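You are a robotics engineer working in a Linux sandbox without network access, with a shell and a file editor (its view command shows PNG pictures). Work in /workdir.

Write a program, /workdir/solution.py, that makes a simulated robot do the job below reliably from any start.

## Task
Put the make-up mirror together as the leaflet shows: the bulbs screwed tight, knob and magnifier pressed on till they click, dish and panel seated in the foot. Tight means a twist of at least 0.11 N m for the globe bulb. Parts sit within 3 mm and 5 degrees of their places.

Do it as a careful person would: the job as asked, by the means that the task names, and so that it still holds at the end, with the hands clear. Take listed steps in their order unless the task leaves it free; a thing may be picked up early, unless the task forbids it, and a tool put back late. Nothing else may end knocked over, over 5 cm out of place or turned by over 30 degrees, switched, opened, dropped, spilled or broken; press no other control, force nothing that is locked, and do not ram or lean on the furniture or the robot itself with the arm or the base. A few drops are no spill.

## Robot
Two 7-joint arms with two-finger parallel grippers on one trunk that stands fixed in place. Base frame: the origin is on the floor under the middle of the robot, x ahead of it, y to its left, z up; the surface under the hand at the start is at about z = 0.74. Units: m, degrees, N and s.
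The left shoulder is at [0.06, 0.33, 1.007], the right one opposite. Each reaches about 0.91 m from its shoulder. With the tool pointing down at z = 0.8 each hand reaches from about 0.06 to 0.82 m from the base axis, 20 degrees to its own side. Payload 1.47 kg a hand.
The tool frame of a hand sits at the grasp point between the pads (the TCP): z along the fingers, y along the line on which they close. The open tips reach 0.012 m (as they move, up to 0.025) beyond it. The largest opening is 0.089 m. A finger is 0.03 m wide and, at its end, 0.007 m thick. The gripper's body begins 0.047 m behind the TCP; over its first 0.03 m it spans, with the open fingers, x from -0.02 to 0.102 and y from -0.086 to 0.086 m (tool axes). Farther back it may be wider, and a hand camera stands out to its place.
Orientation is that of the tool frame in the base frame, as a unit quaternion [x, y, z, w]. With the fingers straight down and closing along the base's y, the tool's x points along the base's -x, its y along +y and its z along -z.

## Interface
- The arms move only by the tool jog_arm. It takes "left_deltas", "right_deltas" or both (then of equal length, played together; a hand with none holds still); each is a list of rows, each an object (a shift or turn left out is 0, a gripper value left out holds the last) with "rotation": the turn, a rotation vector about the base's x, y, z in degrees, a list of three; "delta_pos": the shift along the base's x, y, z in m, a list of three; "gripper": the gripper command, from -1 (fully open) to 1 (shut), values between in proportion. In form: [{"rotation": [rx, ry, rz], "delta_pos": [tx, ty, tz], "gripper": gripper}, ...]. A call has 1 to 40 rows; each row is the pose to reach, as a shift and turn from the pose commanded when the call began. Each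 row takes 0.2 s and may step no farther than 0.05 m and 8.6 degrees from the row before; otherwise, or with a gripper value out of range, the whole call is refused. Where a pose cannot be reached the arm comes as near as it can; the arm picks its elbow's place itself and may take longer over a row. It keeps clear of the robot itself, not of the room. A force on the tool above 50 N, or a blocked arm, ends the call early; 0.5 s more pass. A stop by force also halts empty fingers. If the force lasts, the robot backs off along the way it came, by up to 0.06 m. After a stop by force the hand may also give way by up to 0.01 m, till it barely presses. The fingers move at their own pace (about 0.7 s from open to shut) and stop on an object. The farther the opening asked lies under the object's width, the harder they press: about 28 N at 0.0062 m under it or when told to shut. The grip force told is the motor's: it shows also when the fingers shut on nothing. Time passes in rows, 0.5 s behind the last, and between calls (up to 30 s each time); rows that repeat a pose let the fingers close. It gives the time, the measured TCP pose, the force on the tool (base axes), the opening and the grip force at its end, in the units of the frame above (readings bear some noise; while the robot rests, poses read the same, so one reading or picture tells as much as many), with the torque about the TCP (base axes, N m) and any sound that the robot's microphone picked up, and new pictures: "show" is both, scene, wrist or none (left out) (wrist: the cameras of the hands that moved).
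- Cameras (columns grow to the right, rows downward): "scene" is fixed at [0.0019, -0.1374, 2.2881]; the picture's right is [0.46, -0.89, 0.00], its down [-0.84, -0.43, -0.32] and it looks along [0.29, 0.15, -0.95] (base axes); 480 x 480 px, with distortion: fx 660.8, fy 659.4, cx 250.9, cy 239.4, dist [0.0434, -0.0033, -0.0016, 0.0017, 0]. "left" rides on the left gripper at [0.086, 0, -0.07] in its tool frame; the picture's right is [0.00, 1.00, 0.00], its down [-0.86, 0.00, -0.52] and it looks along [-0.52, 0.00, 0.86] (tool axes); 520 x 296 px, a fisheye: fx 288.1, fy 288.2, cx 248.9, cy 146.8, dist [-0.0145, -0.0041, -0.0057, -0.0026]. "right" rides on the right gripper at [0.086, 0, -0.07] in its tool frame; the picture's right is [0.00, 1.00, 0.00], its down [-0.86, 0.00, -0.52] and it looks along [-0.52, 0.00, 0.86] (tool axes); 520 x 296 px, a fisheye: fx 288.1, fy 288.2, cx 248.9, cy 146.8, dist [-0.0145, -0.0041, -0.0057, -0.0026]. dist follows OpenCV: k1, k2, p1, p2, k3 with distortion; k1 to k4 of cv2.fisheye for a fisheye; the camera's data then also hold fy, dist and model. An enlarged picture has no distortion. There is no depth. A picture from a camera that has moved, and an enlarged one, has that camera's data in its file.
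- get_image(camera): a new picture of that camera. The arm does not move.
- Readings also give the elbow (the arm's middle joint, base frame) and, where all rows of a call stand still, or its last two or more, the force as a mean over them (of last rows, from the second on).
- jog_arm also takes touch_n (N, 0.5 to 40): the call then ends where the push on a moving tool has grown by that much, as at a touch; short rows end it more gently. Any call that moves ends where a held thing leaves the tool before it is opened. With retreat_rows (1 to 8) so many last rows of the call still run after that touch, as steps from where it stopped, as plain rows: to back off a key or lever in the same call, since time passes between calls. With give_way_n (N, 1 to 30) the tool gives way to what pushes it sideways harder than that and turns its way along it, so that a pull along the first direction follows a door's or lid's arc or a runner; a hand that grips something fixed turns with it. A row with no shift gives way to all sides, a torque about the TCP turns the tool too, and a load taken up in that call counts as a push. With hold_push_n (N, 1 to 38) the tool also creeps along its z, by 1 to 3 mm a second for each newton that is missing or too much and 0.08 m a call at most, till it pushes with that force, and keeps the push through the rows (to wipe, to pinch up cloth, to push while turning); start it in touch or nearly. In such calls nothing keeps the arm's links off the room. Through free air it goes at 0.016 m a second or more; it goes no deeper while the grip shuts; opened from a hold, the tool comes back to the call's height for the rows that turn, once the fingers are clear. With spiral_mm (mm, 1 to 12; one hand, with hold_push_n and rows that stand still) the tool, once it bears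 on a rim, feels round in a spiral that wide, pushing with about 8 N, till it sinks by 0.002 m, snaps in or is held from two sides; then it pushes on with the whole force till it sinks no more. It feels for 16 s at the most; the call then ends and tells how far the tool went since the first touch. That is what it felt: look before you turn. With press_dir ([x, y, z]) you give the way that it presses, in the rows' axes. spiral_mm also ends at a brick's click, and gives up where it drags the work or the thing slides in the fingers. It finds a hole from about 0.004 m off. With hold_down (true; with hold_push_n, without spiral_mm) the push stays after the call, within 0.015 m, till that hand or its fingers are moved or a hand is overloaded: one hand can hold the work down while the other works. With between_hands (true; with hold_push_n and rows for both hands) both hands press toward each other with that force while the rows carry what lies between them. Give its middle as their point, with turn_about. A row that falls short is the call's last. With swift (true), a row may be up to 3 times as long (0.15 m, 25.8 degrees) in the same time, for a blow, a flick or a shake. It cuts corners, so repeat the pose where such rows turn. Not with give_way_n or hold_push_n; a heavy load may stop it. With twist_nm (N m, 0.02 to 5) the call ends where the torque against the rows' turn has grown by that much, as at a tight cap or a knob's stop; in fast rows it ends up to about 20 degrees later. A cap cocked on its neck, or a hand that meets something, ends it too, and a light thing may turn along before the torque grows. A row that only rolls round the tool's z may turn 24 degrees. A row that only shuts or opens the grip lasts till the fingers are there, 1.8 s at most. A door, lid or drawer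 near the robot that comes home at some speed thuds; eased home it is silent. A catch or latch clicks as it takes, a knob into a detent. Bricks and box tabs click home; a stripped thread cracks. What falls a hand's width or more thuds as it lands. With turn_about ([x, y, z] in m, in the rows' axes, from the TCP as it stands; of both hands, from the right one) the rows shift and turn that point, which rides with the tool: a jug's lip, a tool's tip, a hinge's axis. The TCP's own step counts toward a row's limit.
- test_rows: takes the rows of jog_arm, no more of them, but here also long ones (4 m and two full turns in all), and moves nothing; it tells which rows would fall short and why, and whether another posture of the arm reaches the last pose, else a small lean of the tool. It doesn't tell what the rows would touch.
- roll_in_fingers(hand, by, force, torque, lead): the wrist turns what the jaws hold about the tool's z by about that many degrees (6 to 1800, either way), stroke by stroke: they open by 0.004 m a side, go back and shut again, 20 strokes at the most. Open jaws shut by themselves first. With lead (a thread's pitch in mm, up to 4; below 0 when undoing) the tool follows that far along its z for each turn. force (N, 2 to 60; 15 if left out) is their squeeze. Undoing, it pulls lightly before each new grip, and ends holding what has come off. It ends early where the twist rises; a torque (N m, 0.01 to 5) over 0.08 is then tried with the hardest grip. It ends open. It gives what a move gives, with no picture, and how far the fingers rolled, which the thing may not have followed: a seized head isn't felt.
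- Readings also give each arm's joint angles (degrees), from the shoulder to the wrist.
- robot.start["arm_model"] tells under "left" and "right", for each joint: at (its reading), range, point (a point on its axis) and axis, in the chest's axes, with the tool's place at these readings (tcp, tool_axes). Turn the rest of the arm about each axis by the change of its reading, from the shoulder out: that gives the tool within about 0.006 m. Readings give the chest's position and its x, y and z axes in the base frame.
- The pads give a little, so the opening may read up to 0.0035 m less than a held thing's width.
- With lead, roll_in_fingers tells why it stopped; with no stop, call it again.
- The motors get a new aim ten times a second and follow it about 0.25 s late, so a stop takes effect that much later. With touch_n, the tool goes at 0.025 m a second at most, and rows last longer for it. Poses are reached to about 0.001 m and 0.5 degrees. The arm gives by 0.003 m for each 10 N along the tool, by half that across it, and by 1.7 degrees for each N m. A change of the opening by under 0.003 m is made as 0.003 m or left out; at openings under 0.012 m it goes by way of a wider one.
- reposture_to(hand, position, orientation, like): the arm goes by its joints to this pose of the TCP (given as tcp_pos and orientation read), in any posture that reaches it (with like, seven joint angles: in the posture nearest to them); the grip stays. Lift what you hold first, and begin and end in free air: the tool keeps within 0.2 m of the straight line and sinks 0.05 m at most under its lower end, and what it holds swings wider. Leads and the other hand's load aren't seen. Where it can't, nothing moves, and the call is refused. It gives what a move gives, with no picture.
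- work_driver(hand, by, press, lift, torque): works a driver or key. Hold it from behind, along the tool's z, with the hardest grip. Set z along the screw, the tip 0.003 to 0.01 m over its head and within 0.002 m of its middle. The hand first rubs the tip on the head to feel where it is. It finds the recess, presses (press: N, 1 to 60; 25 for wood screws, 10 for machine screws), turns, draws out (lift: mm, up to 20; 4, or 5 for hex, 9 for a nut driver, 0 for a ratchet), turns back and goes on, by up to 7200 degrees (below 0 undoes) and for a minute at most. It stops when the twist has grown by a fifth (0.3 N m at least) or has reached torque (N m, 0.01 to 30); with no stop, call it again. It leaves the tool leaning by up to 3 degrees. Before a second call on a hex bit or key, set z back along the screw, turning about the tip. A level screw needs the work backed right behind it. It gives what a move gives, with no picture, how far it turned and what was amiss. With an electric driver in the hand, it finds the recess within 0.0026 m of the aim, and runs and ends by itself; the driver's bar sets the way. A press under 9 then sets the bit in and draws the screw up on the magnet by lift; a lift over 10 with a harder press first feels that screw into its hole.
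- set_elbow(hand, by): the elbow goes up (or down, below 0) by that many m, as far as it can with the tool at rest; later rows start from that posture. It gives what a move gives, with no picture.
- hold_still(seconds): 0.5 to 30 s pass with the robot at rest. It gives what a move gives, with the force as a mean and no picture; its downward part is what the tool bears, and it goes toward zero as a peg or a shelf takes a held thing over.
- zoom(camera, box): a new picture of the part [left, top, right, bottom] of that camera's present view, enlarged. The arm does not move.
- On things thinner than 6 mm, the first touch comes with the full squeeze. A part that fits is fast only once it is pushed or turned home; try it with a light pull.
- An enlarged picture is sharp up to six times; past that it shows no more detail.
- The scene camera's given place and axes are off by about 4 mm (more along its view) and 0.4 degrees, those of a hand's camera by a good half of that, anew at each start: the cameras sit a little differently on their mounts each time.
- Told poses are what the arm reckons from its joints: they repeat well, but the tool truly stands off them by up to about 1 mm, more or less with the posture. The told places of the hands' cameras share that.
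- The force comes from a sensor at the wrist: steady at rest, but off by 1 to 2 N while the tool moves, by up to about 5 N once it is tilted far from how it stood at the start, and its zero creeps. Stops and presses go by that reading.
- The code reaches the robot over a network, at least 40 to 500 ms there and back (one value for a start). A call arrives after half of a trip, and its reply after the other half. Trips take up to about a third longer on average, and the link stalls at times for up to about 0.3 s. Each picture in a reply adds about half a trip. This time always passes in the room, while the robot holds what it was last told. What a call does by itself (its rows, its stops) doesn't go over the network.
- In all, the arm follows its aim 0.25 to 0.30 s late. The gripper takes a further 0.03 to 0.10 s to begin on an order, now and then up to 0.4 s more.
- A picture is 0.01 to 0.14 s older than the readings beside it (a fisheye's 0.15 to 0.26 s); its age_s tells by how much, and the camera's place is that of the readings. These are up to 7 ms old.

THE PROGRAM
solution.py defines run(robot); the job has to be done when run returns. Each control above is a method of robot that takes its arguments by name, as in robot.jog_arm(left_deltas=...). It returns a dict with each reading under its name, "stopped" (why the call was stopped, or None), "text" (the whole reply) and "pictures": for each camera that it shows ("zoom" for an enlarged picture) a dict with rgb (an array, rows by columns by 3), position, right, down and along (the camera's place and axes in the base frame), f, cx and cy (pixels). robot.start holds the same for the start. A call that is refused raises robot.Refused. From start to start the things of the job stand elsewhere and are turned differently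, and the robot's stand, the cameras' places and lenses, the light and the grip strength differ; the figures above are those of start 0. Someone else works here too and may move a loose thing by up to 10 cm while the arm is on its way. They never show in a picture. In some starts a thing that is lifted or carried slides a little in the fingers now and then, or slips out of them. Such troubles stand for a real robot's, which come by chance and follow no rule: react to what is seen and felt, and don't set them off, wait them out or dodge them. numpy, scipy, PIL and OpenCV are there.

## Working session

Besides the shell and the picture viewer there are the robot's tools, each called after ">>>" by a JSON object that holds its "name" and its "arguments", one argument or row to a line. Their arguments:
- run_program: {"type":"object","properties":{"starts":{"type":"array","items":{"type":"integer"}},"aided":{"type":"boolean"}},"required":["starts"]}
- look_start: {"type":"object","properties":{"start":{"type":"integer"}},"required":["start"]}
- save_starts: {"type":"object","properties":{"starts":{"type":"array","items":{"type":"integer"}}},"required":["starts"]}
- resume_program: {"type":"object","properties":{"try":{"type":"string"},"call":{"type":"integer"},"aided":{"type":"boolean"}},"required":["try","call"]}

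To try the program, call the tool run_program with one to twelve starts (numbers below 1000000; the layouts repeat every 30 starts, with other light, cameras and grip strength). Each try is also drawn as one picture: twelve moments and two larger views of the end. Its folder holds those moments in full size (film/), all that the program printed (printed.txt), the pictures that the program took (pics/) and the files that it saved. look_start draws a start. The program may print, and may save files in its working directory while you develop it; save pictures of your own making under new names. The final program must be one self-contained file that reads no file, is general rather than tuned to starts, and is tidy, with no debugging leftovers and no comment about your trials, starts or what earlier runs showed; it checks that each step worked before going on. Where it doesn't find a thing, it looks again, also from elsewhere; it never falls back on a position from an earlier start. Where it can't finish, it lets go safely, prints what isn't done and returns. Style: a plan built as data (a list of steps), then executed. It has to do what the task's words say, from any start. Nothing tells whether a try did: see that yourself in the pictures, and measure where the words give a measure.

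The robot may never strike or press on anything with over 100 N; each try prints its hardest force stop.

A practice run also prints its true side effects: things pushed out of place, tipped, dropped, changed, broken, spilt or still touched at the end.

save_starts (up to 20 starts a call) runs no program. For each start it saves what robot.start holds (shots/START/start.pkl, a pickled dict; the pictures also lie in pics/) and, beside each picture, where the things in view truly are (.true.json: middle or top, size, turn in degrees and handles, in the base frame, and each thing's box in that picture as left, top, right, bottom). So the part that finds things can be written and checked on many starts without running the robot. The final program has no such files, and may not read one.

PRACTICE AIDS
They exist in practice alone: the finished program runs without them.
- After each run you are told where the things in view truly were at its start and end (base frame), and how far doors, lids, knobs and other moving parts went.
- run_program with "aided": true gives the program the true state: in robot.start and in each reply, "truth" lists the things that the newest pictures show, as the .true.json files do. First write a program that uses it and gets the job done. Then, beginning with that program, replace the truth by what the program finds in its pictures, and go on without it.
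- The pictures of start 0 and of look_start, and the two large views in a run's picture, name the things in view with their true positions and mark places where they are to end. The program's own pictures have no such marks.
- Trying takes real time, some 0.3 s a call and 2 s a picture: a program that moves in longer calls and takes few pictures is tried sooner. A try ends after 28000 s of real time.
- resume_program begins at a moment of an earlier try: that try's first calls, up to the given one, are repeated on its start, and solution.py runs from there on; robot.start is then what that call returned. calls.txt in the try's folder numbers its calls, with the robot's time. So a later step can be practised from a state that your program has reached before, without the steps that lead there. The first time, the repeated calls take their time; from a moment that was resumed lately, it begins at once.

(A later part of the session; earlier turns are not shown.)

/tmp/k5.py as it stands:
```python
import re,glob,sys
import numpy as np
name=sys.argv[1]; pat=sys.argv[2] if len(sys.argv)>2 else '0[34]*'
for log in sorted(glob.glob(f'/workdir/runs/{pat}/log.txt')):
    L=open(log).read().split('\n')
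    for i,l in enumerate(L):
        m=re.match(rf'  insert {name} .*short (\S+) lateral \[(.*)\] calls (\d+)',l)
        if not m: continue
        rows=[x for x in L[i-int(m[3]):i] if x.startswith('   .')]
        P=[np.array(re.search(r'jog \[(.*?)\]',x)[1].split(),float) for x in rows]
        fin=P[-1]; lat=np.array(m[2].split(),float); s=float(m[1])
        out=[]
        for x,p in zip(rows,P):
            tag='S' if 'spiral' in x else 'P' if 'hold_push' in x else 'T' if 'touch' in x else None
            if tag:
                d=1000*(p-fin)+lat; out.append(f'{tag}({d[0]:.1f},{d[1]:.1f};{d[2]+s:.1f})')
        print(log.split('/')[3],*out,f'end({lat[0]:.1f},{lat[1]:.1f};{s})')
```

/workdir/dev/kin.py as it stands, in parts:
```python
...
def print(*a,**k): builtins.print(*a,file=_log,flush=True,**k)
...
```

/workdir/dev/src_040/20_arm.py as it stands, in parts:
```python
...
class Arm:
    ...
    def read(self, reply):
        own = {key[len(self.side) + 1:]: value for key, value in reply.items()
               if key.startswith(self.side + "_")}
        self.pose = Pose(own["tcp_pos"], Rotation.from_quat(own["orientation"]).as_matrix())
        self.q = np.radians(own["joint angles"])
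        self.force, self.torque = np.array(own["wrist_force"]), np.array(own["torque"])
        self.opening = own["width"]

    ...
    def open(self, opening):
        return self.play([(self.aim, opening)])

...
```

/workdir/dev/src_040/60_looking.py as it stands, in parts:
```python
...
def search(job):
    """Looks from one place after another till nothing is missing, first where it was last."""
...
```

>>> {"name": "run_program", "arguments": {
  "starts": [33,32,36,10,2,11,14,23,40,4,3,12]
}}

```text
start 33: the program ran to its end; ended at 197 s after 121 calls; force stops 0; side effects: none; picture: runs/041_start33/film.png
truly, at the start (base frame, m): mirror foot middle [0.46, 0.117, 0.762], turned -130.0 degrees; mirror panel middle [0.535, 0.366, 0.782], turned -87.0 degrees; pink ring dish middle [0.607, -0.258, 0.752], turned -158.0 degrees; globe bulb middle [0.436, -0.053, 0.771], turned 90.0 degrees; globe bulb middle [0.498, -0.053, 0.771], turned 90.0 degrees; globe bulb middle [0.56, -0.053, 0.771], turned 90.0 degrees; globe bulb middle [0.637, -0.18, 0.756], turned 96.0 degrees; globe bulb middle [0.568, -0.153, 0.76], turned 158.0 degrees; globe bulb middle [0.47, -0.183, 0.76], turned -8.0 degrees; dimmer knob middle [0.42, -0.181, 0.752], turned 90.0 degrees; round magnifier middle [0.48, -0.296, 0.747], turned 15.0 degrees; blue parts tray middle [0.498, -0.125, 0.749], turned -90.0 degrees
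truly, at the end (base frame, m): mirror foot middle [0.518, 0.131, 0.762], turned -90.0 degrees; mirror panel middle [0.535, 0.366, 0.782], turned -87.0 degrees; pink ring dish middle [0.489, 0.167, 0.78], turned -90.0 degrees; globe bulb middle [0.436, -0.053, 0.771], turned 90.0 degrees; globe bulb middle [0.498, -0.053, 0.771], turned 90.0 degrees; globe bulb middle [0.56, -0.053, 0.771], turned 90.0 degrees; globe bulb middle [0.637, -0.18, 0.756], turned 96.0 degrees; globe bulb middle [0.57, -0.143, 0.76], turned 80.0 degrees; globe bulb middle [0.477, -0.165, 0.761], turned 71.0 degrees; dimmer knob middle [0.488, 0.095, 0.785], turned 130.0 degrees; round magnifier middle [0.48, -0.296, 0.747], turned 15.0 degrees; blue parts tray middle [0.498, -0.125, 0.749], turned -90.0 degrees; mirror leaflet middle [0.82, 0.1, 0.873], turned -98.0 degrees
The mirror is put together.

start 32: the program ran to its end; ended at 200 s after 123 calls; force stops 0; side effects: none; picture: runs/041_start32/film.png
truly, at the start (base frame, m): mirror foot middle [0.415, 0.155, 0.762], turned 173.0 degrees; mirror panel middle [0.424, 0.371, 0.782], turned -92.0 degrees; pink ring dish middle [0.543, -0.111, 0.752], turned 103.0 degrees; globe bulb middle [0.325, -0.035, 0.771], turned 87.0 degrees; globe bulb middle [0.387, -0.038, 0.771], turned 87.0 degrees; globe bulb middle [0.449, -0.041, 0.771], turned 87.0 degrees; globe bulb middle [0.357, -0.171, 0.76], turned -80.0 degrees; globe bulb middle [0.334, -0.273, 0.756], turned 136.0 degrees; globe bulb middle [0.383, -0.096, 0.771], turned -109.0 degrees; dimmer knob middle [0.302, -0.162, 0.752], turned 87.0 degrees; round magnifier middle [0.446, -0.169, 0.751], turned 87.0 degrees; blue parts tray middle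 [0.383, -0.11, 0.749], turned -93.0 degrees; mirror leaflet middle [0.715, 0.178, 0.873], turned -96.0 degrees; foam mirror rest middle [0.438, 0.37, 0.755], turned -92.0 degrees
truly, at the end (base frame, m): mirror foot middle [0.525, 0.124, 0.762], turned -90.0 degrees; mirror panel middle [0.424, 0.371, 0.782], turned -92.0 degrees; pink ring dish middle [0.495, 0.16, 0.78], turned 90.0 degrees; globe bulb middle [0.325, -0.035, 0.771], turned 87.0 degrees; globe bulb middle [0.387, -0.038, 0.771], turned 87.0 degrees; globe bulb middle [0.449, -0.041, 0.771], turned 87.0 degrees; globe bulb middle [0.376, -0.169, 0.761], turned 5.0 degrees; globe bulb middle [0.334, -0.273, 0.756], turned 136.0 degrees; globe bulb middle [0.383, -0.096, 0.771], turned -109.0 degrees; dimmer knob middle [0.494, 0.088, 0.785], turned 117.0 degrees; round magnifier middle [0.446, -0.169, 0.751], turned 87.0 degrees; mirror leaflet middle [0.715, 0.178, 0.873], turned -96.0 degrees; blue parts tray middle [0.383, -0.11, 0.749], turned -93.0 degrees
The mirror is put together.

start 36: the program ran to its end; ended at 213 s after 115 calls; force stops 0; side effects: none; picture: runs/041_start36/film.png
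truly, at the start (base frame, m): mirror foot middle [0.464, 0.086, 0.762], turned 30.0 degrees; mirror panel middle [0.432, 0.344, 0.782], turned -103.0 degrees; pink ring dish middle [0.507, -0.222, 0.756], turned 102.0 degrees; globe bulb middle [0.386, -0.103, 0.771], turned 90.0 degrees; globe bulb middle [0.448, -0.103, 0.771], turned 90.0 degrees; globe bulb middle [0.51, -0.103, 0.771], turned 90.0 degrees; globe bulb middle [0.386, -0.16, 0.771], turned 90.0 degrees; globe bulb middle [0.406, -0.328, 0.756], turned -38.0 degrees; globe bulb middle [0.427, -0.239, 0.76], turned 102.0 degrees; dimmer knob middle [0.37, -0.231, 0.752], turned 90.0 degrees; round magnifier middle [0.592, -0.258, 0.747], turned -97.0 degrees; blue parts tray middle [0.448, -0.175, 0.749], turned -90.0 degrees; foam mirror rest middle [0.446, 0.341, 0.755], turned -103.0 degrees; mirror leaflet middle [0.758, 0.055, 0.873], turned -83.0 degrees
truly, at the end (base frame, m): mirror foot middle [0.556, 0.083, 0.762], turned -90.0 degrees; mirror panel middle [0.432, 0.344, 0.782], turned -103.0 degrees; pink ring dish middle [0.526, 0.119, 0.78], turned 90.0 degrees; globe bulb middle [0.386, -0.103, 0.771], turned 90.0 degrees; globe bulb middle [0.448, -0.103, 0.771], turned 90.0 degrees; globe bulb middle [0.51, -0.103, 0.771], turned 90.0 degrees; globe bulb middle [0.386, -0.16, 0.771], turned 90.0 degrees; globe bulb middle [0.406, -0.328, 0.756], turned -38.0 degrees; globe bulb middle [0.446, -0.233, 0.761], turned 19.0 degrees; dimmer knob middle [0.526, 0.047, 0.785], turned 121.0 degrees; round magnifier middle [0.592, -0.258, 0.747], turned -97.0 degrees; mirror leaflet middle [0.758, 0.055, 0.873], turned -83.0 degrees; foam mirror rest middle [0.446, 0.341, 0.755],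 turned -103.0 degrees; blue parts tray middle [0.448, -0.175, 0.749], turned -90.0 degrees
The mirror is put together.

start 10: the program ran to its end; ended at 188 s after 121 calls; force stops 0; side effects: none; picture: runs/041_start10/film.png
truly, at the start (base frame, m): mirror foot middle [0.476, 0.074, 0.762], turned 153.0 degrees; mirror panel middle [0.516, 0.335, 0.782], turned -87.0 degrees; pink ring dish middle [0.509, -0.231, 0.756], turned 44.0 degrees; globe bulb middle [0.436, -0.103, 0.771], turned 90.0 degrees; globe bulb middle [0.498, -0.103, 0.771], turned 90.0 degrees; globe bulb middle [0.56, -0.103, 0.771], turned 90.0 degrees; globe bulb middle [0.436, -0.16, 0.771], turned 90.0 degrees; globe bulb middle [0.568, -0.224, 0.758], turned 157.0 degrees; globe bulb middle [0.636, -0.171, 0.756], turned -97.0 degrees; dimmer knob middle [0.42, -0.231, 0.752], turned 90.0 degrees; round magnifier middle [0.572, -0.344, 0.747], turned -140.0 degrees; blue parts tray middle [0.498, -0.175, 0.749], turned -90.0 degrees
truly, at the end (base frame, m): mirror foot middle [0.607, 0.091, 0.762], turned -91.0 degrees; mirror panel middle [0.516, 0.335, 0.782], turned -87.0 degrees; pink ring dish middle [0.577, 0.127, 0.78], turned 90.0 degrees; globe bulb middle [0.436, -0.103, 0.771], turned 90.0 degrees; globe bulb middle [0.498, -0.103, 0.771], turned 90.0 degrees; globe bulb middle [0.56, -0.103, 0.771], turned 90.0 degrees; globe bulb middle [0.436, -0.16, 0.771], turned 90.0 degrees; globe bulb middle [0.568, -0.224, 0.758], turned 157.0 degrees; globe bulb middle [0.636, -0.171, 0.756], turned -97.0 degrees; dimmer knob middle [0.576, 0.056, 0.785], turned 86.0 degrees; round magnifier middle [0.572, -0.344, 0.747], turned -140.0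 degrees; mirror leaflet middle [0.838, 0.12, 0.873], turned -80.0 degrees; blue parts tray middle [0.498, -0.175, 0.749], turned -90.0 degrees
The mirror is put together.

start 2: the program ran to its end; ended at 201 s after 123 calls; force stops 0; side effects: none; picture: runs/041_start2/film.png
truly, at the start (base frame, m): mirror foot middle [0.415, 0.155, 0.762], turned 173.0 degrees; mirror panel middle [0.425, 0.371, 0.782], turned -92.0 degrees; pink ring dish middle [0.543, -0.112, 0.752], turned 103.0 degrees; globe bulb middle [0.325, -0.035, 0.771], turned 87.0 degrees; globe bulb middle [0.387, -0.038, 0.771], turned 87.0 degrees; globe bulb middle [0.449, -0.042, 0.771], turned 87.0 degrees; globe bulb middle [0.357, -0.171, 0.76], turned -80.0 degrees; globe bulb middle [0.334, -0.273, 0.756], turned 136.0 degrees; globe bulb middle [0.383, -0.096, 0.771], turned -109.0 degrees; dimmer knob middle [0.302, -0.162, 0.752], turned 87.0 degrees; round magnifier middle [0.446, -0.17, 0.751], turned 87.0 degrees; blue parts tray middle [0.383, -0.11, 0.749], turned -93.0 degrees; mirror leaflet middle [0.715, 0.177, 0.873], turned -96.0 degrees; foam mirror rest middle [0.439, 0.37, 0.755], turned -92.0 degrees
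truly, at the end (base frame, m): mirror foot middle [0.509, 0.133, 0.762], turned -90.0 degrees; mirror panel middle [0.425, 0.371, 0.782], turned -92.0 degrees; pink ring dish middle [0.48, 0.17, 0.78], turned 89.0 degrees; globe bulb middle [0.325, -0.035, 0.771], turned 87.0 degrees; globe bulb middle [0.387, -0.038, 0.771], turned 87.0 degrees; globe bulb middle [0.449, -0.042, 0.771], turned 87.0 degrees; globe bulb middle [0.377, -0.169, 0.761], turned 5.0 degrees; globe bulb middle [0.334, -0.273, 0.756], turned 136.0 degrees; globe bulb middle [0.383, -0.096, 0.771], turned -109.0 degrees; dimmer knob middle [0.479, 0.097, 0.785], turned 116.0 degrees; round magnifier middle [0.446, -0.17, 0.751], turned 87.0 degrees; mirror leaflet middle [0.715, 0.177, 0.873], turned -96.0 degrees; blue parts tray middle [0.383, -0.11, 0.749], turned -93.0 degrees
find the parts: the left camera does not see its fingers clearly
The mirror is put together.

start 11: the program ran to its end; ended at 197 s after 130 calls; force stops 0; side effects: none; picture: runs/041_start11/film.png
truly, at the start (base frame, m): mirror foot middle [0.489, 0.15, 0.762], turned 24.0 degrees; mirror panel middle [0.442, 0.394, 0.782], turned -85.0 degrees; pink ring dish middle [0.601, -0.272, 0.752], turned 62.0 degrees; globe bulb middle [0.436, -0.053, 0.771], turned 90.0 degrees; globe bulb middle [0.498, -0.053, 0.771], turned 90.0 degrees; globe bulb middle [0.56, -0.053, 0.771], turned 90.0 degrees; globe bulb middle [0.436, -0.11, 0.771], turned 90.0 degrees; globe bulb middle [0.474, -0.183, 0.76], turned -166.0 degrees; globe bulb middle [0.548, -0.27, 0.754], turned -71.0 degrees; dimmer knob middle [0.42, -0.181, 0.752], turned 90.0 degrees; round magnifier middle [0.641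, -0.141, 0.747], turned 73.0 degrees; blue parts tray middle [0.498, -0.125, 0.749], turned -90.0 degrees; foam mirror rest middle [0.456, 0.395, 0.755], turned -85.0 degrees
truly, at the end (base frame, m): mirror foot middle [0.548, 0.156, 0.762], turned -80.0 degrees; mirror panel middle [0.442, 0.394, 0.782], turned -85.0 degrees; pink ring dish middle [0.512, 0.186, 0.78], turned -80.0 degrees; globe bulb middle [0.436, -0.053, 0.771], turned 90.0 degrees; globe bulb middle [0.498, -0.053, 0.771], turned 90.0 degrees; globe bulb middle [0.56, -0.053, 0.771], turned 90.0 degrees; globe bulb middle [0.436, -0.11, 0.771], turned 90.0 degrees; globe bulb middle [0.467, -0.165, 0.761], turned 109.0 degrees; globe bulb middle [0.548, -0.27, 0.754], turned -71.0 degrees; dimmer knob middle [0.525, 0.115, 0.785], turned 100.0 degrees; round magnifier middle [0.641, -0.141, 0.747], turned 73.0 degrees; foam mirror rest middle [0.456, 0.395, 0.755], turned -85.0 degrees; mirror leaflet middle [0.81, 0.16, 0.873], turned -102.0 degrees; blue parts tray middle [0.498, -0.125, 0.749], turned -90.0 degrees
seat the dish: the bulb is not where it was
The mirror is put together.

start 14: the program ran to its end; ended at 172 s after 124 calls; force stops 0; side effects: none; picture: runs/041_start14/film.png
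truly, at the start (base frame, m): mirror foot middle [0.53, 0.122, 0.762], turned -46.0 degrees; mirror panel middle [0.561, 0.361, 0.782], turned -91.0 degrees; pink ring dish middle [0.536, -0.181, 0.756], turned 0.0 degrees; globe bulb middle [0.486, -0.053, 0.771], turned 90.0 degrees; globe bulb middle [0.548, -0.053, 0.771], turned 90.0 degrees; globe bulb middle [0.61, -0.053, 0.771], turned 90.0 degrees; globe bulb middle [0.603, -0.286, 0.756], turned 35.0 degrees; globe bulb middle [0.496, -0.317, 0.756], turned -99.0 degrees; globe bulb middle [0.649, -0.115, 0.768], turned 102.0 degrees; dimmer knob middle [0.47, -0.181, 0.752], turned 90.0 degrees; round magnifier middle [0.614, -0.181, 0.751], turned 90.0 degrees; blue parts tray middle [0.548, -0.125, 0.749], turned -90.0 degrees
truly, at the end (base frame, m): mirror foot middle [0.536, 0.132, 0.762], turned -90.0 degrees; mirror panel middle [0.561, 0.361, 0.782], turned -91.0 degrees; pink ring dish middle [0.506, 0.168, 0.78], turned 89.0 degrees; globe bulb middle [0.486, -0.053, 0.771], turned 90.0 degrees; globe bulb middle [0.548, -0.053, 0.771], turned 90.0 degrees; globe bulb middle [0.61, -0.053, 0.771], turned 90.0 degrees; globe bulb middle [0.603, -0.286, 0.756], turned 35.0 degrees; globe bulb middle [0.496, -0.317, 0.756], turned -99.0 degrees; globe bulb middle [0.649, -0.115, 0.768], turned 102.0 degrees; dimmer knob middle [0.506, 0.096, 0.785], turned 120.0 degrees; round magnifier middle [0.614, -0.181, 0.751], turned 90.0 degrees; blue parts tray middle [0.548, -0.125, 0.749], turned -90.0 degrees; mirror leaflet middle [0.889, 0.059, 0.873], turned -76.0 degrees
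The mirror is put together.

start 23: the program ran to its end; ended at 169 s after 122 calls; force stops 0; side effects: none; picture: runs/041_start23/film.png
truly, at the start (base frame, m): mirror foot middle [0.448, 0.122, 0.762], turned 9.0 degrees; mirror panel middle [0.4, 0.36, 0.782], turned -80.0 degrees; pink ring dish middle [0.463, -0.179, 0.756], turned -161.0 degrees; globe bulb middle [0.386, -0.053, 0.771], turned 90.0 degrees; globe bulb middle [0.448, -0.053, 0.771], turned 90.0 degrees; globe bulb middle [0.51, -0.053, 0.771], turned 90.0 degrees; globe bulb middle [0.417, -0.274, 0.756], turned -131.0 degrees; globe bulb middle [0.385, -0.11, 0.771], turned -163.0 degrees; globe bulb middle [0.515, -0.246, 0.76], turned -100.0 degrees; dimmer knob middle [0.37, -0.181, 0.752], turned 90.0 degrees; round magnifier middle [0.59, -0.199, 0.747], turned 40.0 degrees; blue parts tray middle [0.448, -0.125, 0.749], turned -90.0 degrees; mirror leaflet middle [0.755, 0.103, 0.873], turned -96.0 degrees; foam mirror rest middle [0.414, 0.362, 0.755], turned -80.0 degrees
truly, at the end (base frame, m): mirror foot middle [0.556, 0.131, 0.762], turned -90.0 degrees; mirror panel middle [0.4, 0.36, 0.782], turned -80.0 degrees; pink ring dish middle [0.526, 0.167, 0.78], turned -90.0 degrees; globe bulb middle [0.386, -0.053, 0.771], turned 90.0 degrees; globe bulb middle [0.448, -0.053, 0.771], turned 90.0 degrees; globe bulb middle [0.51, -0.053, 0.771], turned 90.0 degrees; globe bulb middle [0.417, -0.274, 0.756], turned -131.0 degrees; globe bulb middle [0.385, -0.11, 0.771], turned -163.0 degrees; globe bulb middle [0.515, -0.246, 0.76], turned -100.0 degrees; dimmer knob middle [0.526, 0.095, 0.785], turned 121.0 degrees; round magnifier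 middle [0.59, -0.199, 0.747], turned 40.0 degrees; mirror leaflet middle [0.755, 0.103, 0.873], turned -96.0 degrees; blue parts tray middle [0.448, -0.125, 0.749], turned -90.0 degrees
The mirror is put together.

start 40: the program ran to its end; ended at 177 s after 120 calls; force stops 0; side effects: none; picture: runs/041_start40/film.png
truly, at the start (base frame, m): mirror foot middle [0.476, 0.074, 0.762], turned 153.0 degrees; mirror panel middle [0.516, 0.335, 0.782], turned -87.0 degrees; pink ring dish middle [0.509, -0.231, 0.756], turned 44.0 degrees; globe bulb middle [0.436, -0.103, 0.771], turned 90.0 degrees; globe bulb middle [0.498, -0.103, 0.771], turned 90.0 degrees; globe bulb middle [0.56, -0.103, 0.771], turned 90.0 degrees; globe bulb middle [0.436, -0.16, 0.771], turned 90.0 degrees; globe bulb middle [0.568, -0.225, 0.758], turned 157.0 degrees; globe bulb middle [0.636, -0.171, 0.756], turned -97.0 degrees; dimmer knob middle [0.42, -0.231, 0.752], turned 90.0 degrees; round magnifier middle [0.571, -0.344, 0.747], turned -140.0 degrees; blue parts tray middle [0.498, -0.175, 0.749], turned -90.0 degrees; foam mirror rest middle [0.53, 0.335, 0.755], turned -87.0 degrees
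truly, at the end (base frame, m): mirror foot middle [0.608, 0.093, 0.762], turned -90.0 degrees; mirror panel middle [0.516, 0.335, 0.782], turned -87.0 degrees; pink ring dish middle [0.578, 0.129, 0.78], turned 90.0 degrees; globe bulb middle [0.436, -0.103, 0.771], turned 90.0 degrees; globe bulb middle [0.498, -0.103, 0.771], turned 90.0 degrees; globe bulb middle [0.56, -0.103, 0.771], turned 90.0 degrees; globe bulb middle [0.436, -0.16, 0.771], turned 90.0 degrees; globe bulb middle [0.568, -0.225, 0.758], turned 157.0 degrees; globe bulb middle [0.636, -0.171, 0.756], turned -97.0 degrees; dimmer knob middle [0.578, 0.057, 0.785], turned 101.0 degrees; round magnifier middle [0.571, -0.344, 0.747], turned -140.0 degrees; mirror leaflet middle [0.838, 0.12, 0.873], turned -80.0 degrees; blue parts tray middle [0.498, -0.175, 0.749], turned -90.0 degrees
The mirror is put together.

start 4: the program ran to its end; ended at 173 s after 125 calls; force stops 0; side effects: none; picture: runs/041_start4/film.png
truly, at the start (base frame, m): mirror foot middle [0.463, 0.131, 0.762], turned -73.0 degrees; mirror panel middle [0.424, 0.408, 0.782], turned -108.0 degrees; pink ring dish middle [0.573, -0.257, 0.752], turned 58.0 degrees; globe bulb middle [0.386, -0.053, 0.771], turned 90.0 degrees; globe bulb middle [0.448, -0.053, 0.771], turned 90.0 degrees; globe bulb middle [0.51, -0.053, 0.771], turned 90.0 degrees; globe bulb middle [0.619, -0.069, 0.754], turned -33.0 degrees; globe bulb middle [0.417, -0.171, 0.761], turned -92.0 degrees; globe bulb middle [0.424, -0.319, 0.757], turned 69.0 degrees; dimmer knob middle [0.37, -0.181, 0.752], turned 90.0 degrees; round magnifier middle [0.514, -0.181, 0.751], turned 90.0 degrees; blue parts tray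 middle [0.448, -0.125, 0.749], turned -90.0 degrees; mirror leaflet middle [0.764, 0.072, 0.873], turned -80.0 degrees; foam mirror rest middle [0.437, 0.403, 0.755], turned -108.0 degrees
truly, at the end (base frame, m): mirror foot middle [0.539, 0.141, 0.762], turned -90.0 degrees; mirror panel middle [0.424, 0.408, 0.782], turned -108.0 degrees; pink ring dish middle [0.509, 0.177, 0.78], turned 90.0 degrees; globe bulb middle [0.386, -0.053, 0.771], turned 90.0 degrees; globe bulb middle [0.448, -0.053, 0.771], turned 90.0 degrees; globe bulb middle [0.51, -0.053, 0.771], turned 90.0 degrees; globe bulb middle [0.619, -0.069, 0.754], turned -33.0 degrees; globe bulb middle [0.417, -0.171, 0.761], turned -92.0 degrees; globe bulb middle [0.424, -0.319, 0.757], turned 69.0 degrees; dimmer knob middle [0.509, 0.105, 0.785], turned 114.0 degrees; round magnifier middle [0.514, -0.181, 0.751], turned 90.0 degrees; mirror leaflet middle [0.764, 0.072, 0.873], turned -80.0 degrees; blue parts tray middle [0.448, -0.125, 0.749], turned -90.0 degrees
The mirror is put together.

start 3: the program ran to its end; ended at 185 s after 133 calls; force stops 0; side effects: none; picture: runs/041_start3/film.png
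truly, at the start (base frame, m): mirror foot middle [0.46, 0.117, 0.762], turned -131.0 degrees; mirror panel middle [0.535, 0.366, 0.782], turned -87.0 degrees; pink ring dish middle [0.606, -0.258, 0.752], turned -158.0 degrees; globe bulb middle [0.436, -0.053, 0.771], turned 90.0 degrees; globe bulb middle [0.498, -0.053, 0.771], turned 90.0 degrees; globe bulb middle [0.56, -0.053, 0.771], turned 90.0 degrees; globe bulb middle [0.637, -0.18, 0.756], turned 96.0 degrees; globe bulb middle [0.568, -0.154, 0.76], turned 158.0 degrees; globe bulb middle [0.47, -0.184, 0.76], turned -8.0 degrees; dimmer knob middle [0.42, -0.181, 0.752], turned 90.0 degrees; round magnifier middle [0.48, -0.296, 0.747], turned 15.0 degrees; blue parts tray middle [0.498, -0.125, 0.749], turned -90.0 degrees; mirror leaflet middle [0.82, 0.099, 0.873], turned -98.0 degrees
truly, at the end (base frame, m): mirror foot middle [0.515, 0.132, 0.762], turned -90.0 degrees; mirror panel middle [0.535, 0.366, 0.782], turned -87.0 degrees; pink ring dish middle [0.486, 0.167, 0.78], turned -91.0 degrees; globe bulb middle [0.436, -0.053, 0.771], turned 90.0 degrees; globe bulb middle [0.498, -0.053, 0.771], turned 90.0 degrees; globe bulb middle [0.56, -0.053, 0.771], turned 90.0 degrees; globe bulb middle [0.637, -0.18, 0.756], turned 96.0 degrees; globe bulb middle [0.57, -0.143, 0.76], turned 80.0 degrees; globe bulb middle [0.476, -0.165, 0.761], turned 71.0 degrees; dimmer knob middle [0.485, 0.096, 0.785], turned 120.0 degrees; round magnifier middle [0.48, -0.296, 0.747], turned 15.0 degrees; blue parts tray middle [0.498, -0.125, 0.749], turned -90.0 degrees; mirror leaflet middle [0.82, 0.099, 0.873], turned -98.0 degrees
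The mirror is put together.

start 12: the program ran to its end; ended at 242 s after 139 calls; force stops 0; side effects: none; picture: runs/041_start12/film.png
truly, at the start (base frame, m): mirror foot middle [0.549, 0.16, 0.762], turned 159.0 degrees; mirror panel middle [0.528, 0.42, 0.782], turned -82.0 degrees; pink ring dish middle [0.497, -0.299, 0.752], turned -116.0 degrees; globe bulb middle [0.473, -0.046, 0.771], turned 91.0 degrees; globe bulb middle [0.535, -0.045, 0.771], turned 91.0 degrees; globe bulb middle [0.597, -0.044, 0.771], turned 91.0 degrees; globe bulb middle [0.474, -0.103, 0.771], turned 91.0 degrees; globe bulb middle [0.691, -0.17, 0.756], turned -45.0 degrees; globe bulb middle [0.587, -0.17, 0.76], turned -179.0 degrees; dimmer knob middle [0.46, -0.174, 0.752], turned 91.0 degrees; round magnifier middle [0.574, -0.278, 0.747], turned 114.0 degrees; blue parts tray middle [0.536, -0.117, 0.749], turned -89.0 degrees
truly, at the end (base frame, m): mirror foot middle [0.48, 0.164, 0.762], turned -70.0 degrees; mirror panel middle [0.528, 0.42, 0.782], turned -82.0 degrees; pink ring dish middle [0.439, 0.188, 0.78], turned 109.0 degrees; globe bulb middle [0.473, -0.046, 0.771], turned 91.0 degrees; globe bulb middle [0.535, -0.045, 0.771], turned 91.0 degrees; globe bulb middle [0.597, -0.044, 0.771], turned 91.0 degrees; globe bulb middle [0.474, -0.103, 0.771], turned 91.0 degrees; globe bulb middle [0.691, -0.17, 0.756], turned -45.0 degrees; globe bulb middle [0.585, -0.15, 0.761], turned 99.0 degrees; dimmer knob middle [0.464, 0.12, 0.785], turned 112.0 degrees; round magnifier middle [0.574, -0.278, 0.747], turned 114.0 degrees; blue parts tray middle [0.536, -0.117, 0.749], turned -89.0 degrees; mirror leaflet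 middle [0.847, 0.168, 0.873], turned -85.0 degrees
seat the dish: the dish does not go into its place
The mirror is put together.
```

```bash
cd /workdir/runs; python3 /tmp/k5.py knob '041*'; echo; python3 /tmp/k5.py dish '041*'; grep -h "confirm" 041*/log.txt | cut -c1-150; head -30 041_start2/log.txt | cut -c1-200
```

```text
041_start10 T(-0.1,0.7;1.1) end(-0.1,0.7;1.1)
041_start11 T(-0.0,0.0;6.3) P(-0.0,0.1;6.3) S(-0.3,-0.5;0.9) end(-0.3,-0.5;0.9)
041_start12 T(0.3,0.0;6.6) P(0.3,0.2;6.6) S(-0.5,-0.4;1.2) end(-0.5,-0.4;1.2)
041_start14 T(0.3,-0.2;6.3) P(0.4,0.0;6.3) S(-0.4,-0.5;0.8) end(-0.4,-0.5;0.8)
041_start2 T(-0.2,0.1;0.8) end(-0.2,0.1;0.8)
041_start23 T(0.9,-0.1;6.8) T(-0.3,0.2;0.7) end(-0.3,0.2;0.7)
041_start3 T(-0.2,0.3;6.9) T(0.6,-0.4;6.7) P(0.6,-0.4;6.7) S(-0.2,-1.0;1.2) end(-0.2,-1.0;1.2)
041_start32 T(0.3,0.2;6.3) T(-0.4,-0.2;0.8) end(-0.4,-0.2;0.8)
041_start33 T(-0.2,0.9;7.0) T(0.0,0.3;1.1) end(-0.0,0.3;1.1)
041_start36 T(-0.1,0.4;0.7) end(-0.1,0.4;0.7)
041_start4 T(-0.1,0.0;1.0) end(-0.1,0.0;1.0)
041_start40 T(0.1,-0.2;0.9) end(0.1,-0.2;0.9)

041_start10 T(0.3,0.3;-0.2) end(0.3,0.3;-0.2)
041_start11 T(0.3,0.8;0.0) end(0.3,0.8;0.0)
041_start12 T(-1.0,0.2;7.9) T(0.8,0.4;10.1) P(0.9,0.9;10.0) S(-1.7,-2.9;3.0) end(-1.3,-2.2;3.0)
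041_start12 T(0.6,0.4;6.7) P(0.7,0.5;6.4) S(-0.1,-0.0;-0.1) end(0.0,0.2;-0.1)
041_start14 T(0.5,0.4;6.4) T(0.1,0.6;0.1) end(0.1,0.6;0.1)
041_start2 T(-1.8,1.5;8.1) T(0.3,0.2;0.2) end(0.3,0.2;0.2)
041_start23 T(0.2,0.1;0.1) end(0.2,0.1;0.1)
041_start3 T(1.0,0.4;8.5) T(-0.9,0.2;6.9) P(-0.5,0.3;0.8) end(-0.7,0.3;0.8)
041_start32 T(0.7,0.8;-0.5) end(0.7,0.8;-0.5)
041_start33 T(-0.7,0.2;7.5) T(1.2,0.5;8.4) P(1.3,1.5;8.7) S(-1.3,-0.2;1.0) end(-1.3,-0.2;1.0)
041_start36 T(0.1,0.7;0.1) end(0.1,0.7;0.1)
041_start4 T(-0.7,0.5;5.9) T(-0.5,0.3;5.6) P(-0.6,-0.5;-0.5) end(-0.7,-0.5;-0.4)
041_start40 T(-1.0,0.3;0.0) end(-1.0,0.3;-0.0)
  confirm  #82 knob [0.5774 0.0549 0.7935] d [0.0 0.0 0.0] rot [-0.00 0.00 1.00] m [0.78 0.78] seen [1.00]
  confirm  #121 dish [0.5775 0.1266 0.7916] d [0.0 0.0 0.0] rot [0.0 0.0 0.0] m [0.80 0.80] seen [0.86]
  confirm  #84 knob [0.5250 0.1159 0.7939] d [0.0 0.0 0.0] rot [-0.00 0.00 1.00] m [0.91 0.91] seen [0.74]
  confirm  #130 dish [0.5110 0.1866 0.7921] d [0.0 0.0 0.0] rot [0.0 0.0 0.0] m [0.81 0.81] seen [0.86]
  confirm  #82 knob [0.4659 0.1204 0.7941] d [0.0 0.0 0.0] rot [-0.00 0.00 1.00] m [0.94 0.94] seen [0.73]
  confirm  #139 dish [0.4406 0.1870 0.7925] d [0.0 0.0 0.0] rot [0.0 0.0 0.0] m [0.76 0.62] seen [0.86]
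  confirm  #82 knob [0.5071 0.0959 0.7939] d [0.0 0.0 0.0] rot [-0.00 0.00 1.00] m [0.93 0.93] seen [0.73]
  confirm  #124 dish [0.5060 0.1674 0.7918] d [0.0 0.0 0.0] rot [0.0 0.0 0.0] m [0.80 0.70] seen [0.86]
  confirm  #83 knob [0.4797 0.0976 0.7944] d [0.0 0.0 0.0] rot [-0.00 0.00 1.00] m [0.84 0.87] seen [0.74]
  confirm  #123 dish [0.4794 0.1690 0.7922] d [0.0 0.0 0.0] rot [0.0 0.0 0.0] m [0.82 0.69] seen [0.85]
  confirm  #81 knob [0.5266 0.0952 0.7944] d [0.0 0.0 0.0] rot [-0.00 0.00 1.00] m [0.95 0.95] seen [0.73]
  confirm  #122 dish [0.5259 0.1661 0.7927] d [0.0 0.0 0.0] rot [0.0 0.0 0.0] m [0.81 0.70] seen [0.86]
  confirm  #87 knob [0.4856 0.0967 0.7941] d [0.0 0.0 0.0] rot [-0.00 0.00 1.00] m [0.95 0.95] seen [0.73]
  confirm  #133 dish [0.4858 0.1683 0.7923] d [0.0 0.0 0.0] rot [0.0 0.0 0.0] m [0.79 0.63] seen [0.84]
  confirm  #83 knob [0.4956 0.0874 0.7935] d [0.0 0.0 0.0] rot [-0.00 0.00 1.00] m [0.82 0.82] seen [1.00]
  confirm  #123 dish [0.4952 0.1598 0.7914] d [0.0 0.0 0.0] rot [0.0 0.0 0.0] m [0.75 0.75] seen [0.87]
  confirm  #81 knob [0.4898 0.0957 0.7937] d [0.0 0.0 0.0] rot [-0.00 0.00 1.00] m [0.94 0.94] seen [0.73]
  confirm  #121 dish [0.4896 0.1664 0.7917] d [0.0 0.0 0.0] rot [0.0 0.0 0.0] m [0.81 0.66] seen [0.84]
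  confirm  #76 knob [0.5250 0.0482 0.7938] d [0.0 0.0 0.0] rot [-0.00 0.00 1.00] m [0.90 0.90] seen [0.73]
  confirm  #115 dish [0.5241 0.1199 0.7917] d [0.0 0.0 0.0] rot [0.0 0.0 0.0] m [0.70 0.70] seen [0.87]
  confirm  #82 knob [0.5097 0.1054 0.7936] d [0.0 0.0 0.0] rot [-0.00 0.00 1.00] m [0.91 0.90] seen [0.97]
  confirm  #125 dish [0.5094 0.1766 0.7929] d [0.0 0.0 0.0] rot [0.0 0.0 0.0] m [0.76 0.76] seen [0.86]
  confirm  #82 knob [0.5788 0.0578 0.7946] d [0.0 0.0 0.0] rot [-0.00 0.00 1.00] m [0.74 0.74] seen [1.00]
  confirm  #120 dish [0.5785 0.1303 0.7926] d [0.0 0.0 0.0] rot [0.0 0.0 0.0] m [0.76 0.76] seen [0.87]
== step 0 find the parts at call 0 0s real 0
   .1 2s l rep [0.3904 0.3733 1.0682] w0.0889 F [-0.2 0.0 -0.1] Tz-0.00 [5 -15 -16 114 4 97 -170] 
   .2 3s l jog [0.3904 0.3736 1.0683] w0.0325 F [-0.3 0.1 -0.3] Tz-0.01 j7 -170 
   .5 6s l jog [0.3909 0.3729 1.0684] w0.0889 F [-0.2 0.2 -0.2] Tz-0.01 j7 -170 
!! find the parts: the left camera does not see its fingers clearly
   .10 18s l rep [0.3907 0.3463 1.0682] w0.0889 F [0.6 0.1 0.4] Tz-0.01 [0 -16 3 116 -9 96 165] 
   .11 19s l jog [0.3905 0.3464 1.0682] w0.0328 F [0.5 0.3 0.7] Tz-0.00 j7 165 
   .14 22s l jog [0.3905 0.3464 1.0682] w0.0889 F [0.4 0.3 0.6] Tz-0.00 j7 165 
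  stock 17s wall -0.502 panel [0.440 0.369 0.788] -92 foot [0.416 0.154 0.775] 173
   .20 30s r rep [0.3951 -0.2000 1.0698] w0.0889 F [0.3 -0.3 0.4] Tz0.02 [21 -11 -3 110 4 95 -162] 
   .21 32s r jog [0.3948 -0.2003 1.0697] w0.0328 F [0.0 -0.4 0.2] Tz0.04 j7 -162 
   .24 35s r jog [0.3948 -0.2003 1.0697] w0.0884 F [0.0 -0.2 0.1] Tz0.03 j7 -162 
  look  #30 knob [0.3034 -0.1611 0.7610] d [-0.0 0.5 0.0] rot [0.00 -0.00 1.00] m [0.74 0.74] seen [1.00]
  look  #31 dish [0.5449 -0.1117 0.7640] d [-1.4 0.1 0.0] rot [-0.0 -0.0 1.1] m [0.64 0.32 0.64] seen [1.00]
  look  #32 magnifier [0.4476 -0.1694 0.7580] d [0.6 0.6 0.0] rot [-0.00 -0.00 1.00] m [0.88 0.88] seen [1.00]
  look  #33 bulb [0.3577 -0.1629 0.7605] d [0.2 0.7 -0.0] rot [0.08 -1.00 0.02] m [0.41 0.50 0.48 0.44 0.42 0.66] seen [1.00]
  look  #34 bulb [0.3408 -0.2786 0.7565] d [0.9 -0.6 -0.0] rot [-0.72 0.69 0.00] m [0.45 0.46 0.50 0.47 0.35 0.67] seen [1.00]
  stock 33s wall -0.502 tray [0.384 -0.110 0.757] -3 leaflet [0.623 0.170 0.740] -97 knob [0.303 -0.161 0.761] -0 dish [0.545 -0.112 0.764] -76 magnifier [0.448 -0.169 0.758] -0 bulb [0.384 -0.096 0.7
== step 1 stand the foot facing the robot at call 34 36s real 79
  rate find_work_place 3 options cost inf 0.0s
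  rate find_work_place 3 options cost inf 0.0s
  rate find_work_place 3 options cost inf 0.0s
  rate find_work_place 3 options cost inf 0.0s
  rate find_work_place 3 options cost inf 0.0s
  rate find_work_place 3 options cost inf 0.0s
   .35 52s r rep [0.3299 -0.2503 1.0804] w0.0884 F [0.0 0.0 0.4] Tz0.01 [-3 -40 13 131 8 88 -128] 
   .36 53s l jog [0.3905 0.3464 1.0681] w0.0707 F [0.3 0.3 0.6] Tz-0.01 j7 165 
   .37 57s l rep [0.4184 0.1780 0.8511] w0.0707 F [0.1 0.1 0.2] Tz-0.01 [21 -5 2 143 0 41 16] 
  look  #39 foot [0.4141 0.1549 0.7751] d [-1.5 1.1 0.1] rot [0.0 0.0 0.1] m [0.92 0.92] seen [0.95]
   .40 64s l jog [0.4172 0.1793 0.8059] w0.0707 F [0.1 0.1 0.2] Tz0.00 j7 16 {'touch_n': 5}
```

```bash
cd /workdir/runs; cat > /tmp/k6.py <<'EOF'
import re,glob,sys
import numpy as np
np.set_printoptions(precision=2,suppress=True)
for name,lead in (('knob',None),('dish',None),('bulb','0.004'),('bulb','0.0[01][6-90-4]'),('magnifier',None),('panel',None)):
  A=[];B=[]
  for log in sorted(glob.glob(f'/workdir/runs/0[34]*/log.txt')):
    L=open(log).read().split('\n')
    for i,l in enumerate(L):
        m=re.match(rf'  insert {name} lead {lead or "....."} short (\S+) lateral \[(.*)\] calls (\d+)',l)
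        if not m: continue
        rows=[x for x in L[i-int(m[3]):i] if x.startswith('   .')]
        P=[np.array(re.search(r'jog \[(.*?)\]',x)[1].split(),float) for x in rows]
        fin=P[-1]; lat=np.array(m[2].split(),float)
        D=[1000*(p-fin)+lat for p in P]
        k=next(j for j,x in enumerate(rows) if 'touch' in x)
        ax=[1,2] if name=='magnifier' or lead=='0.004' else [0,1]
        if ax==[1,2] and abs(lat[0])>0.1: continue
        if k==2: A.append([D[0][ax],D[1][ax],D[2][ax]])
        if k==1: B.append([D[0][ax],D[1][ax]])
  A=np.array(A);B=np.array(B)
  if len(A)>3:
    a=A-0; s=lambda i:(a[:,i]*a[:,0]).sum()/(a[:,0]**2).sum()
    print(name,lead,len(A),'corrected: rms S1',np.sqrt((A[:,0]**2).mean(0)),'S2',np.sqrt((A[:,1]**2).mean(0)),'T',np.sqrt((A[:,2]**2).mean(0)),'slope S2 %.2f T %.2f'%(s(1),s(2)),'mean',A.mean(0).ravel())
  if len(B)>3: print(name,lead,len(B),'   plain: rms S1',np.sqrt((B[:,0]**2).mean(0)),'T',np.sqrt((B[:,1]**2).mean(0)),'mean',B.mean(0).ravel())
EOF
python3 /tmp/k6.py
```

```text
knob None 42 corrected: rms S1 [0.51 0.67] S2 [0.47 0.49] T [0.54 0.56] slope S2 -0.27 T -0.37 mean [0.1  0.16 0.07 0.06 0.14 0.25]
knob None 9    plain: rms S1 [0.18 0.14] T [0.43 0.41] mean [ 0.11 -0.03  0.18  0.19]
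dish None 43 corrected: rms S1 [0.72 0.94] S2 [0.73 0.66] T [0.6  0.62] slope S2 -0.34 T -0.16 mean [-0.15  0.53 -0.14  0.09  0.06  0.33]
dish None 7    plain: rms S1 [0.28 0.22] T [0.44 0.52] mean [-0.13 -0.03  0.19  0.46]
bulb 0.004 134 corrected: rms S1 [1.22 0.44] S2 [1.2  0.47] T [0.55 0.26] slope S2 0.62 T -0.06 mean [-0.36 -0.11 -0.57  0.07 -0.24  0.03]
bulb 0.004 56    plain: rms S1 [0.98 0.19] T [0.56 0.27] mean [-0.38  0.   -0.26  0.09]
bulb 0.0[01][6-90-4] 200 corrected: rms S1 [7.83 1.25] S2 [7.6  1.25] T [0.27 0.54] slope S2 0.96 T -0.00 mean [-6.65 -0.4  -6.48 -0.58  0.01 -0.22]
bulb 0.0[01][6-90-4] 78    plain: rms S1 [7.86 0.98] T [0.13 0.52] mean [-6.74 -0.35  0.01 -0.18]
magnifier None 23 corrected: rms S1 [1.42 0.41] S2 [1.36 0.57] T [0.66 0.38] slope S2 0.70 T 0.24 mean [-0.62 -0.15 -0.56  0.01 -0.1   0.09]
magnifier None 7    plain: rms S1 [0.36 0.3 ] T [0.68 0.36] mean [ 0.2  -0.14  0.47 -0.01]
panel None 30 corrected: rms S1 [0.58 0.71] S2 [0.55 0.62] T [0.53 0.4 ] slope S2 -0.06 T -0.09 mean [-0.22 -0.45 -0.01 -0.13  0.32 -0.13]
panel None 8    plain: rms S1 [0.51 0.37] T [0.43 0.53] mean [ 0.2  -0.14  0.22 -0.35]
```

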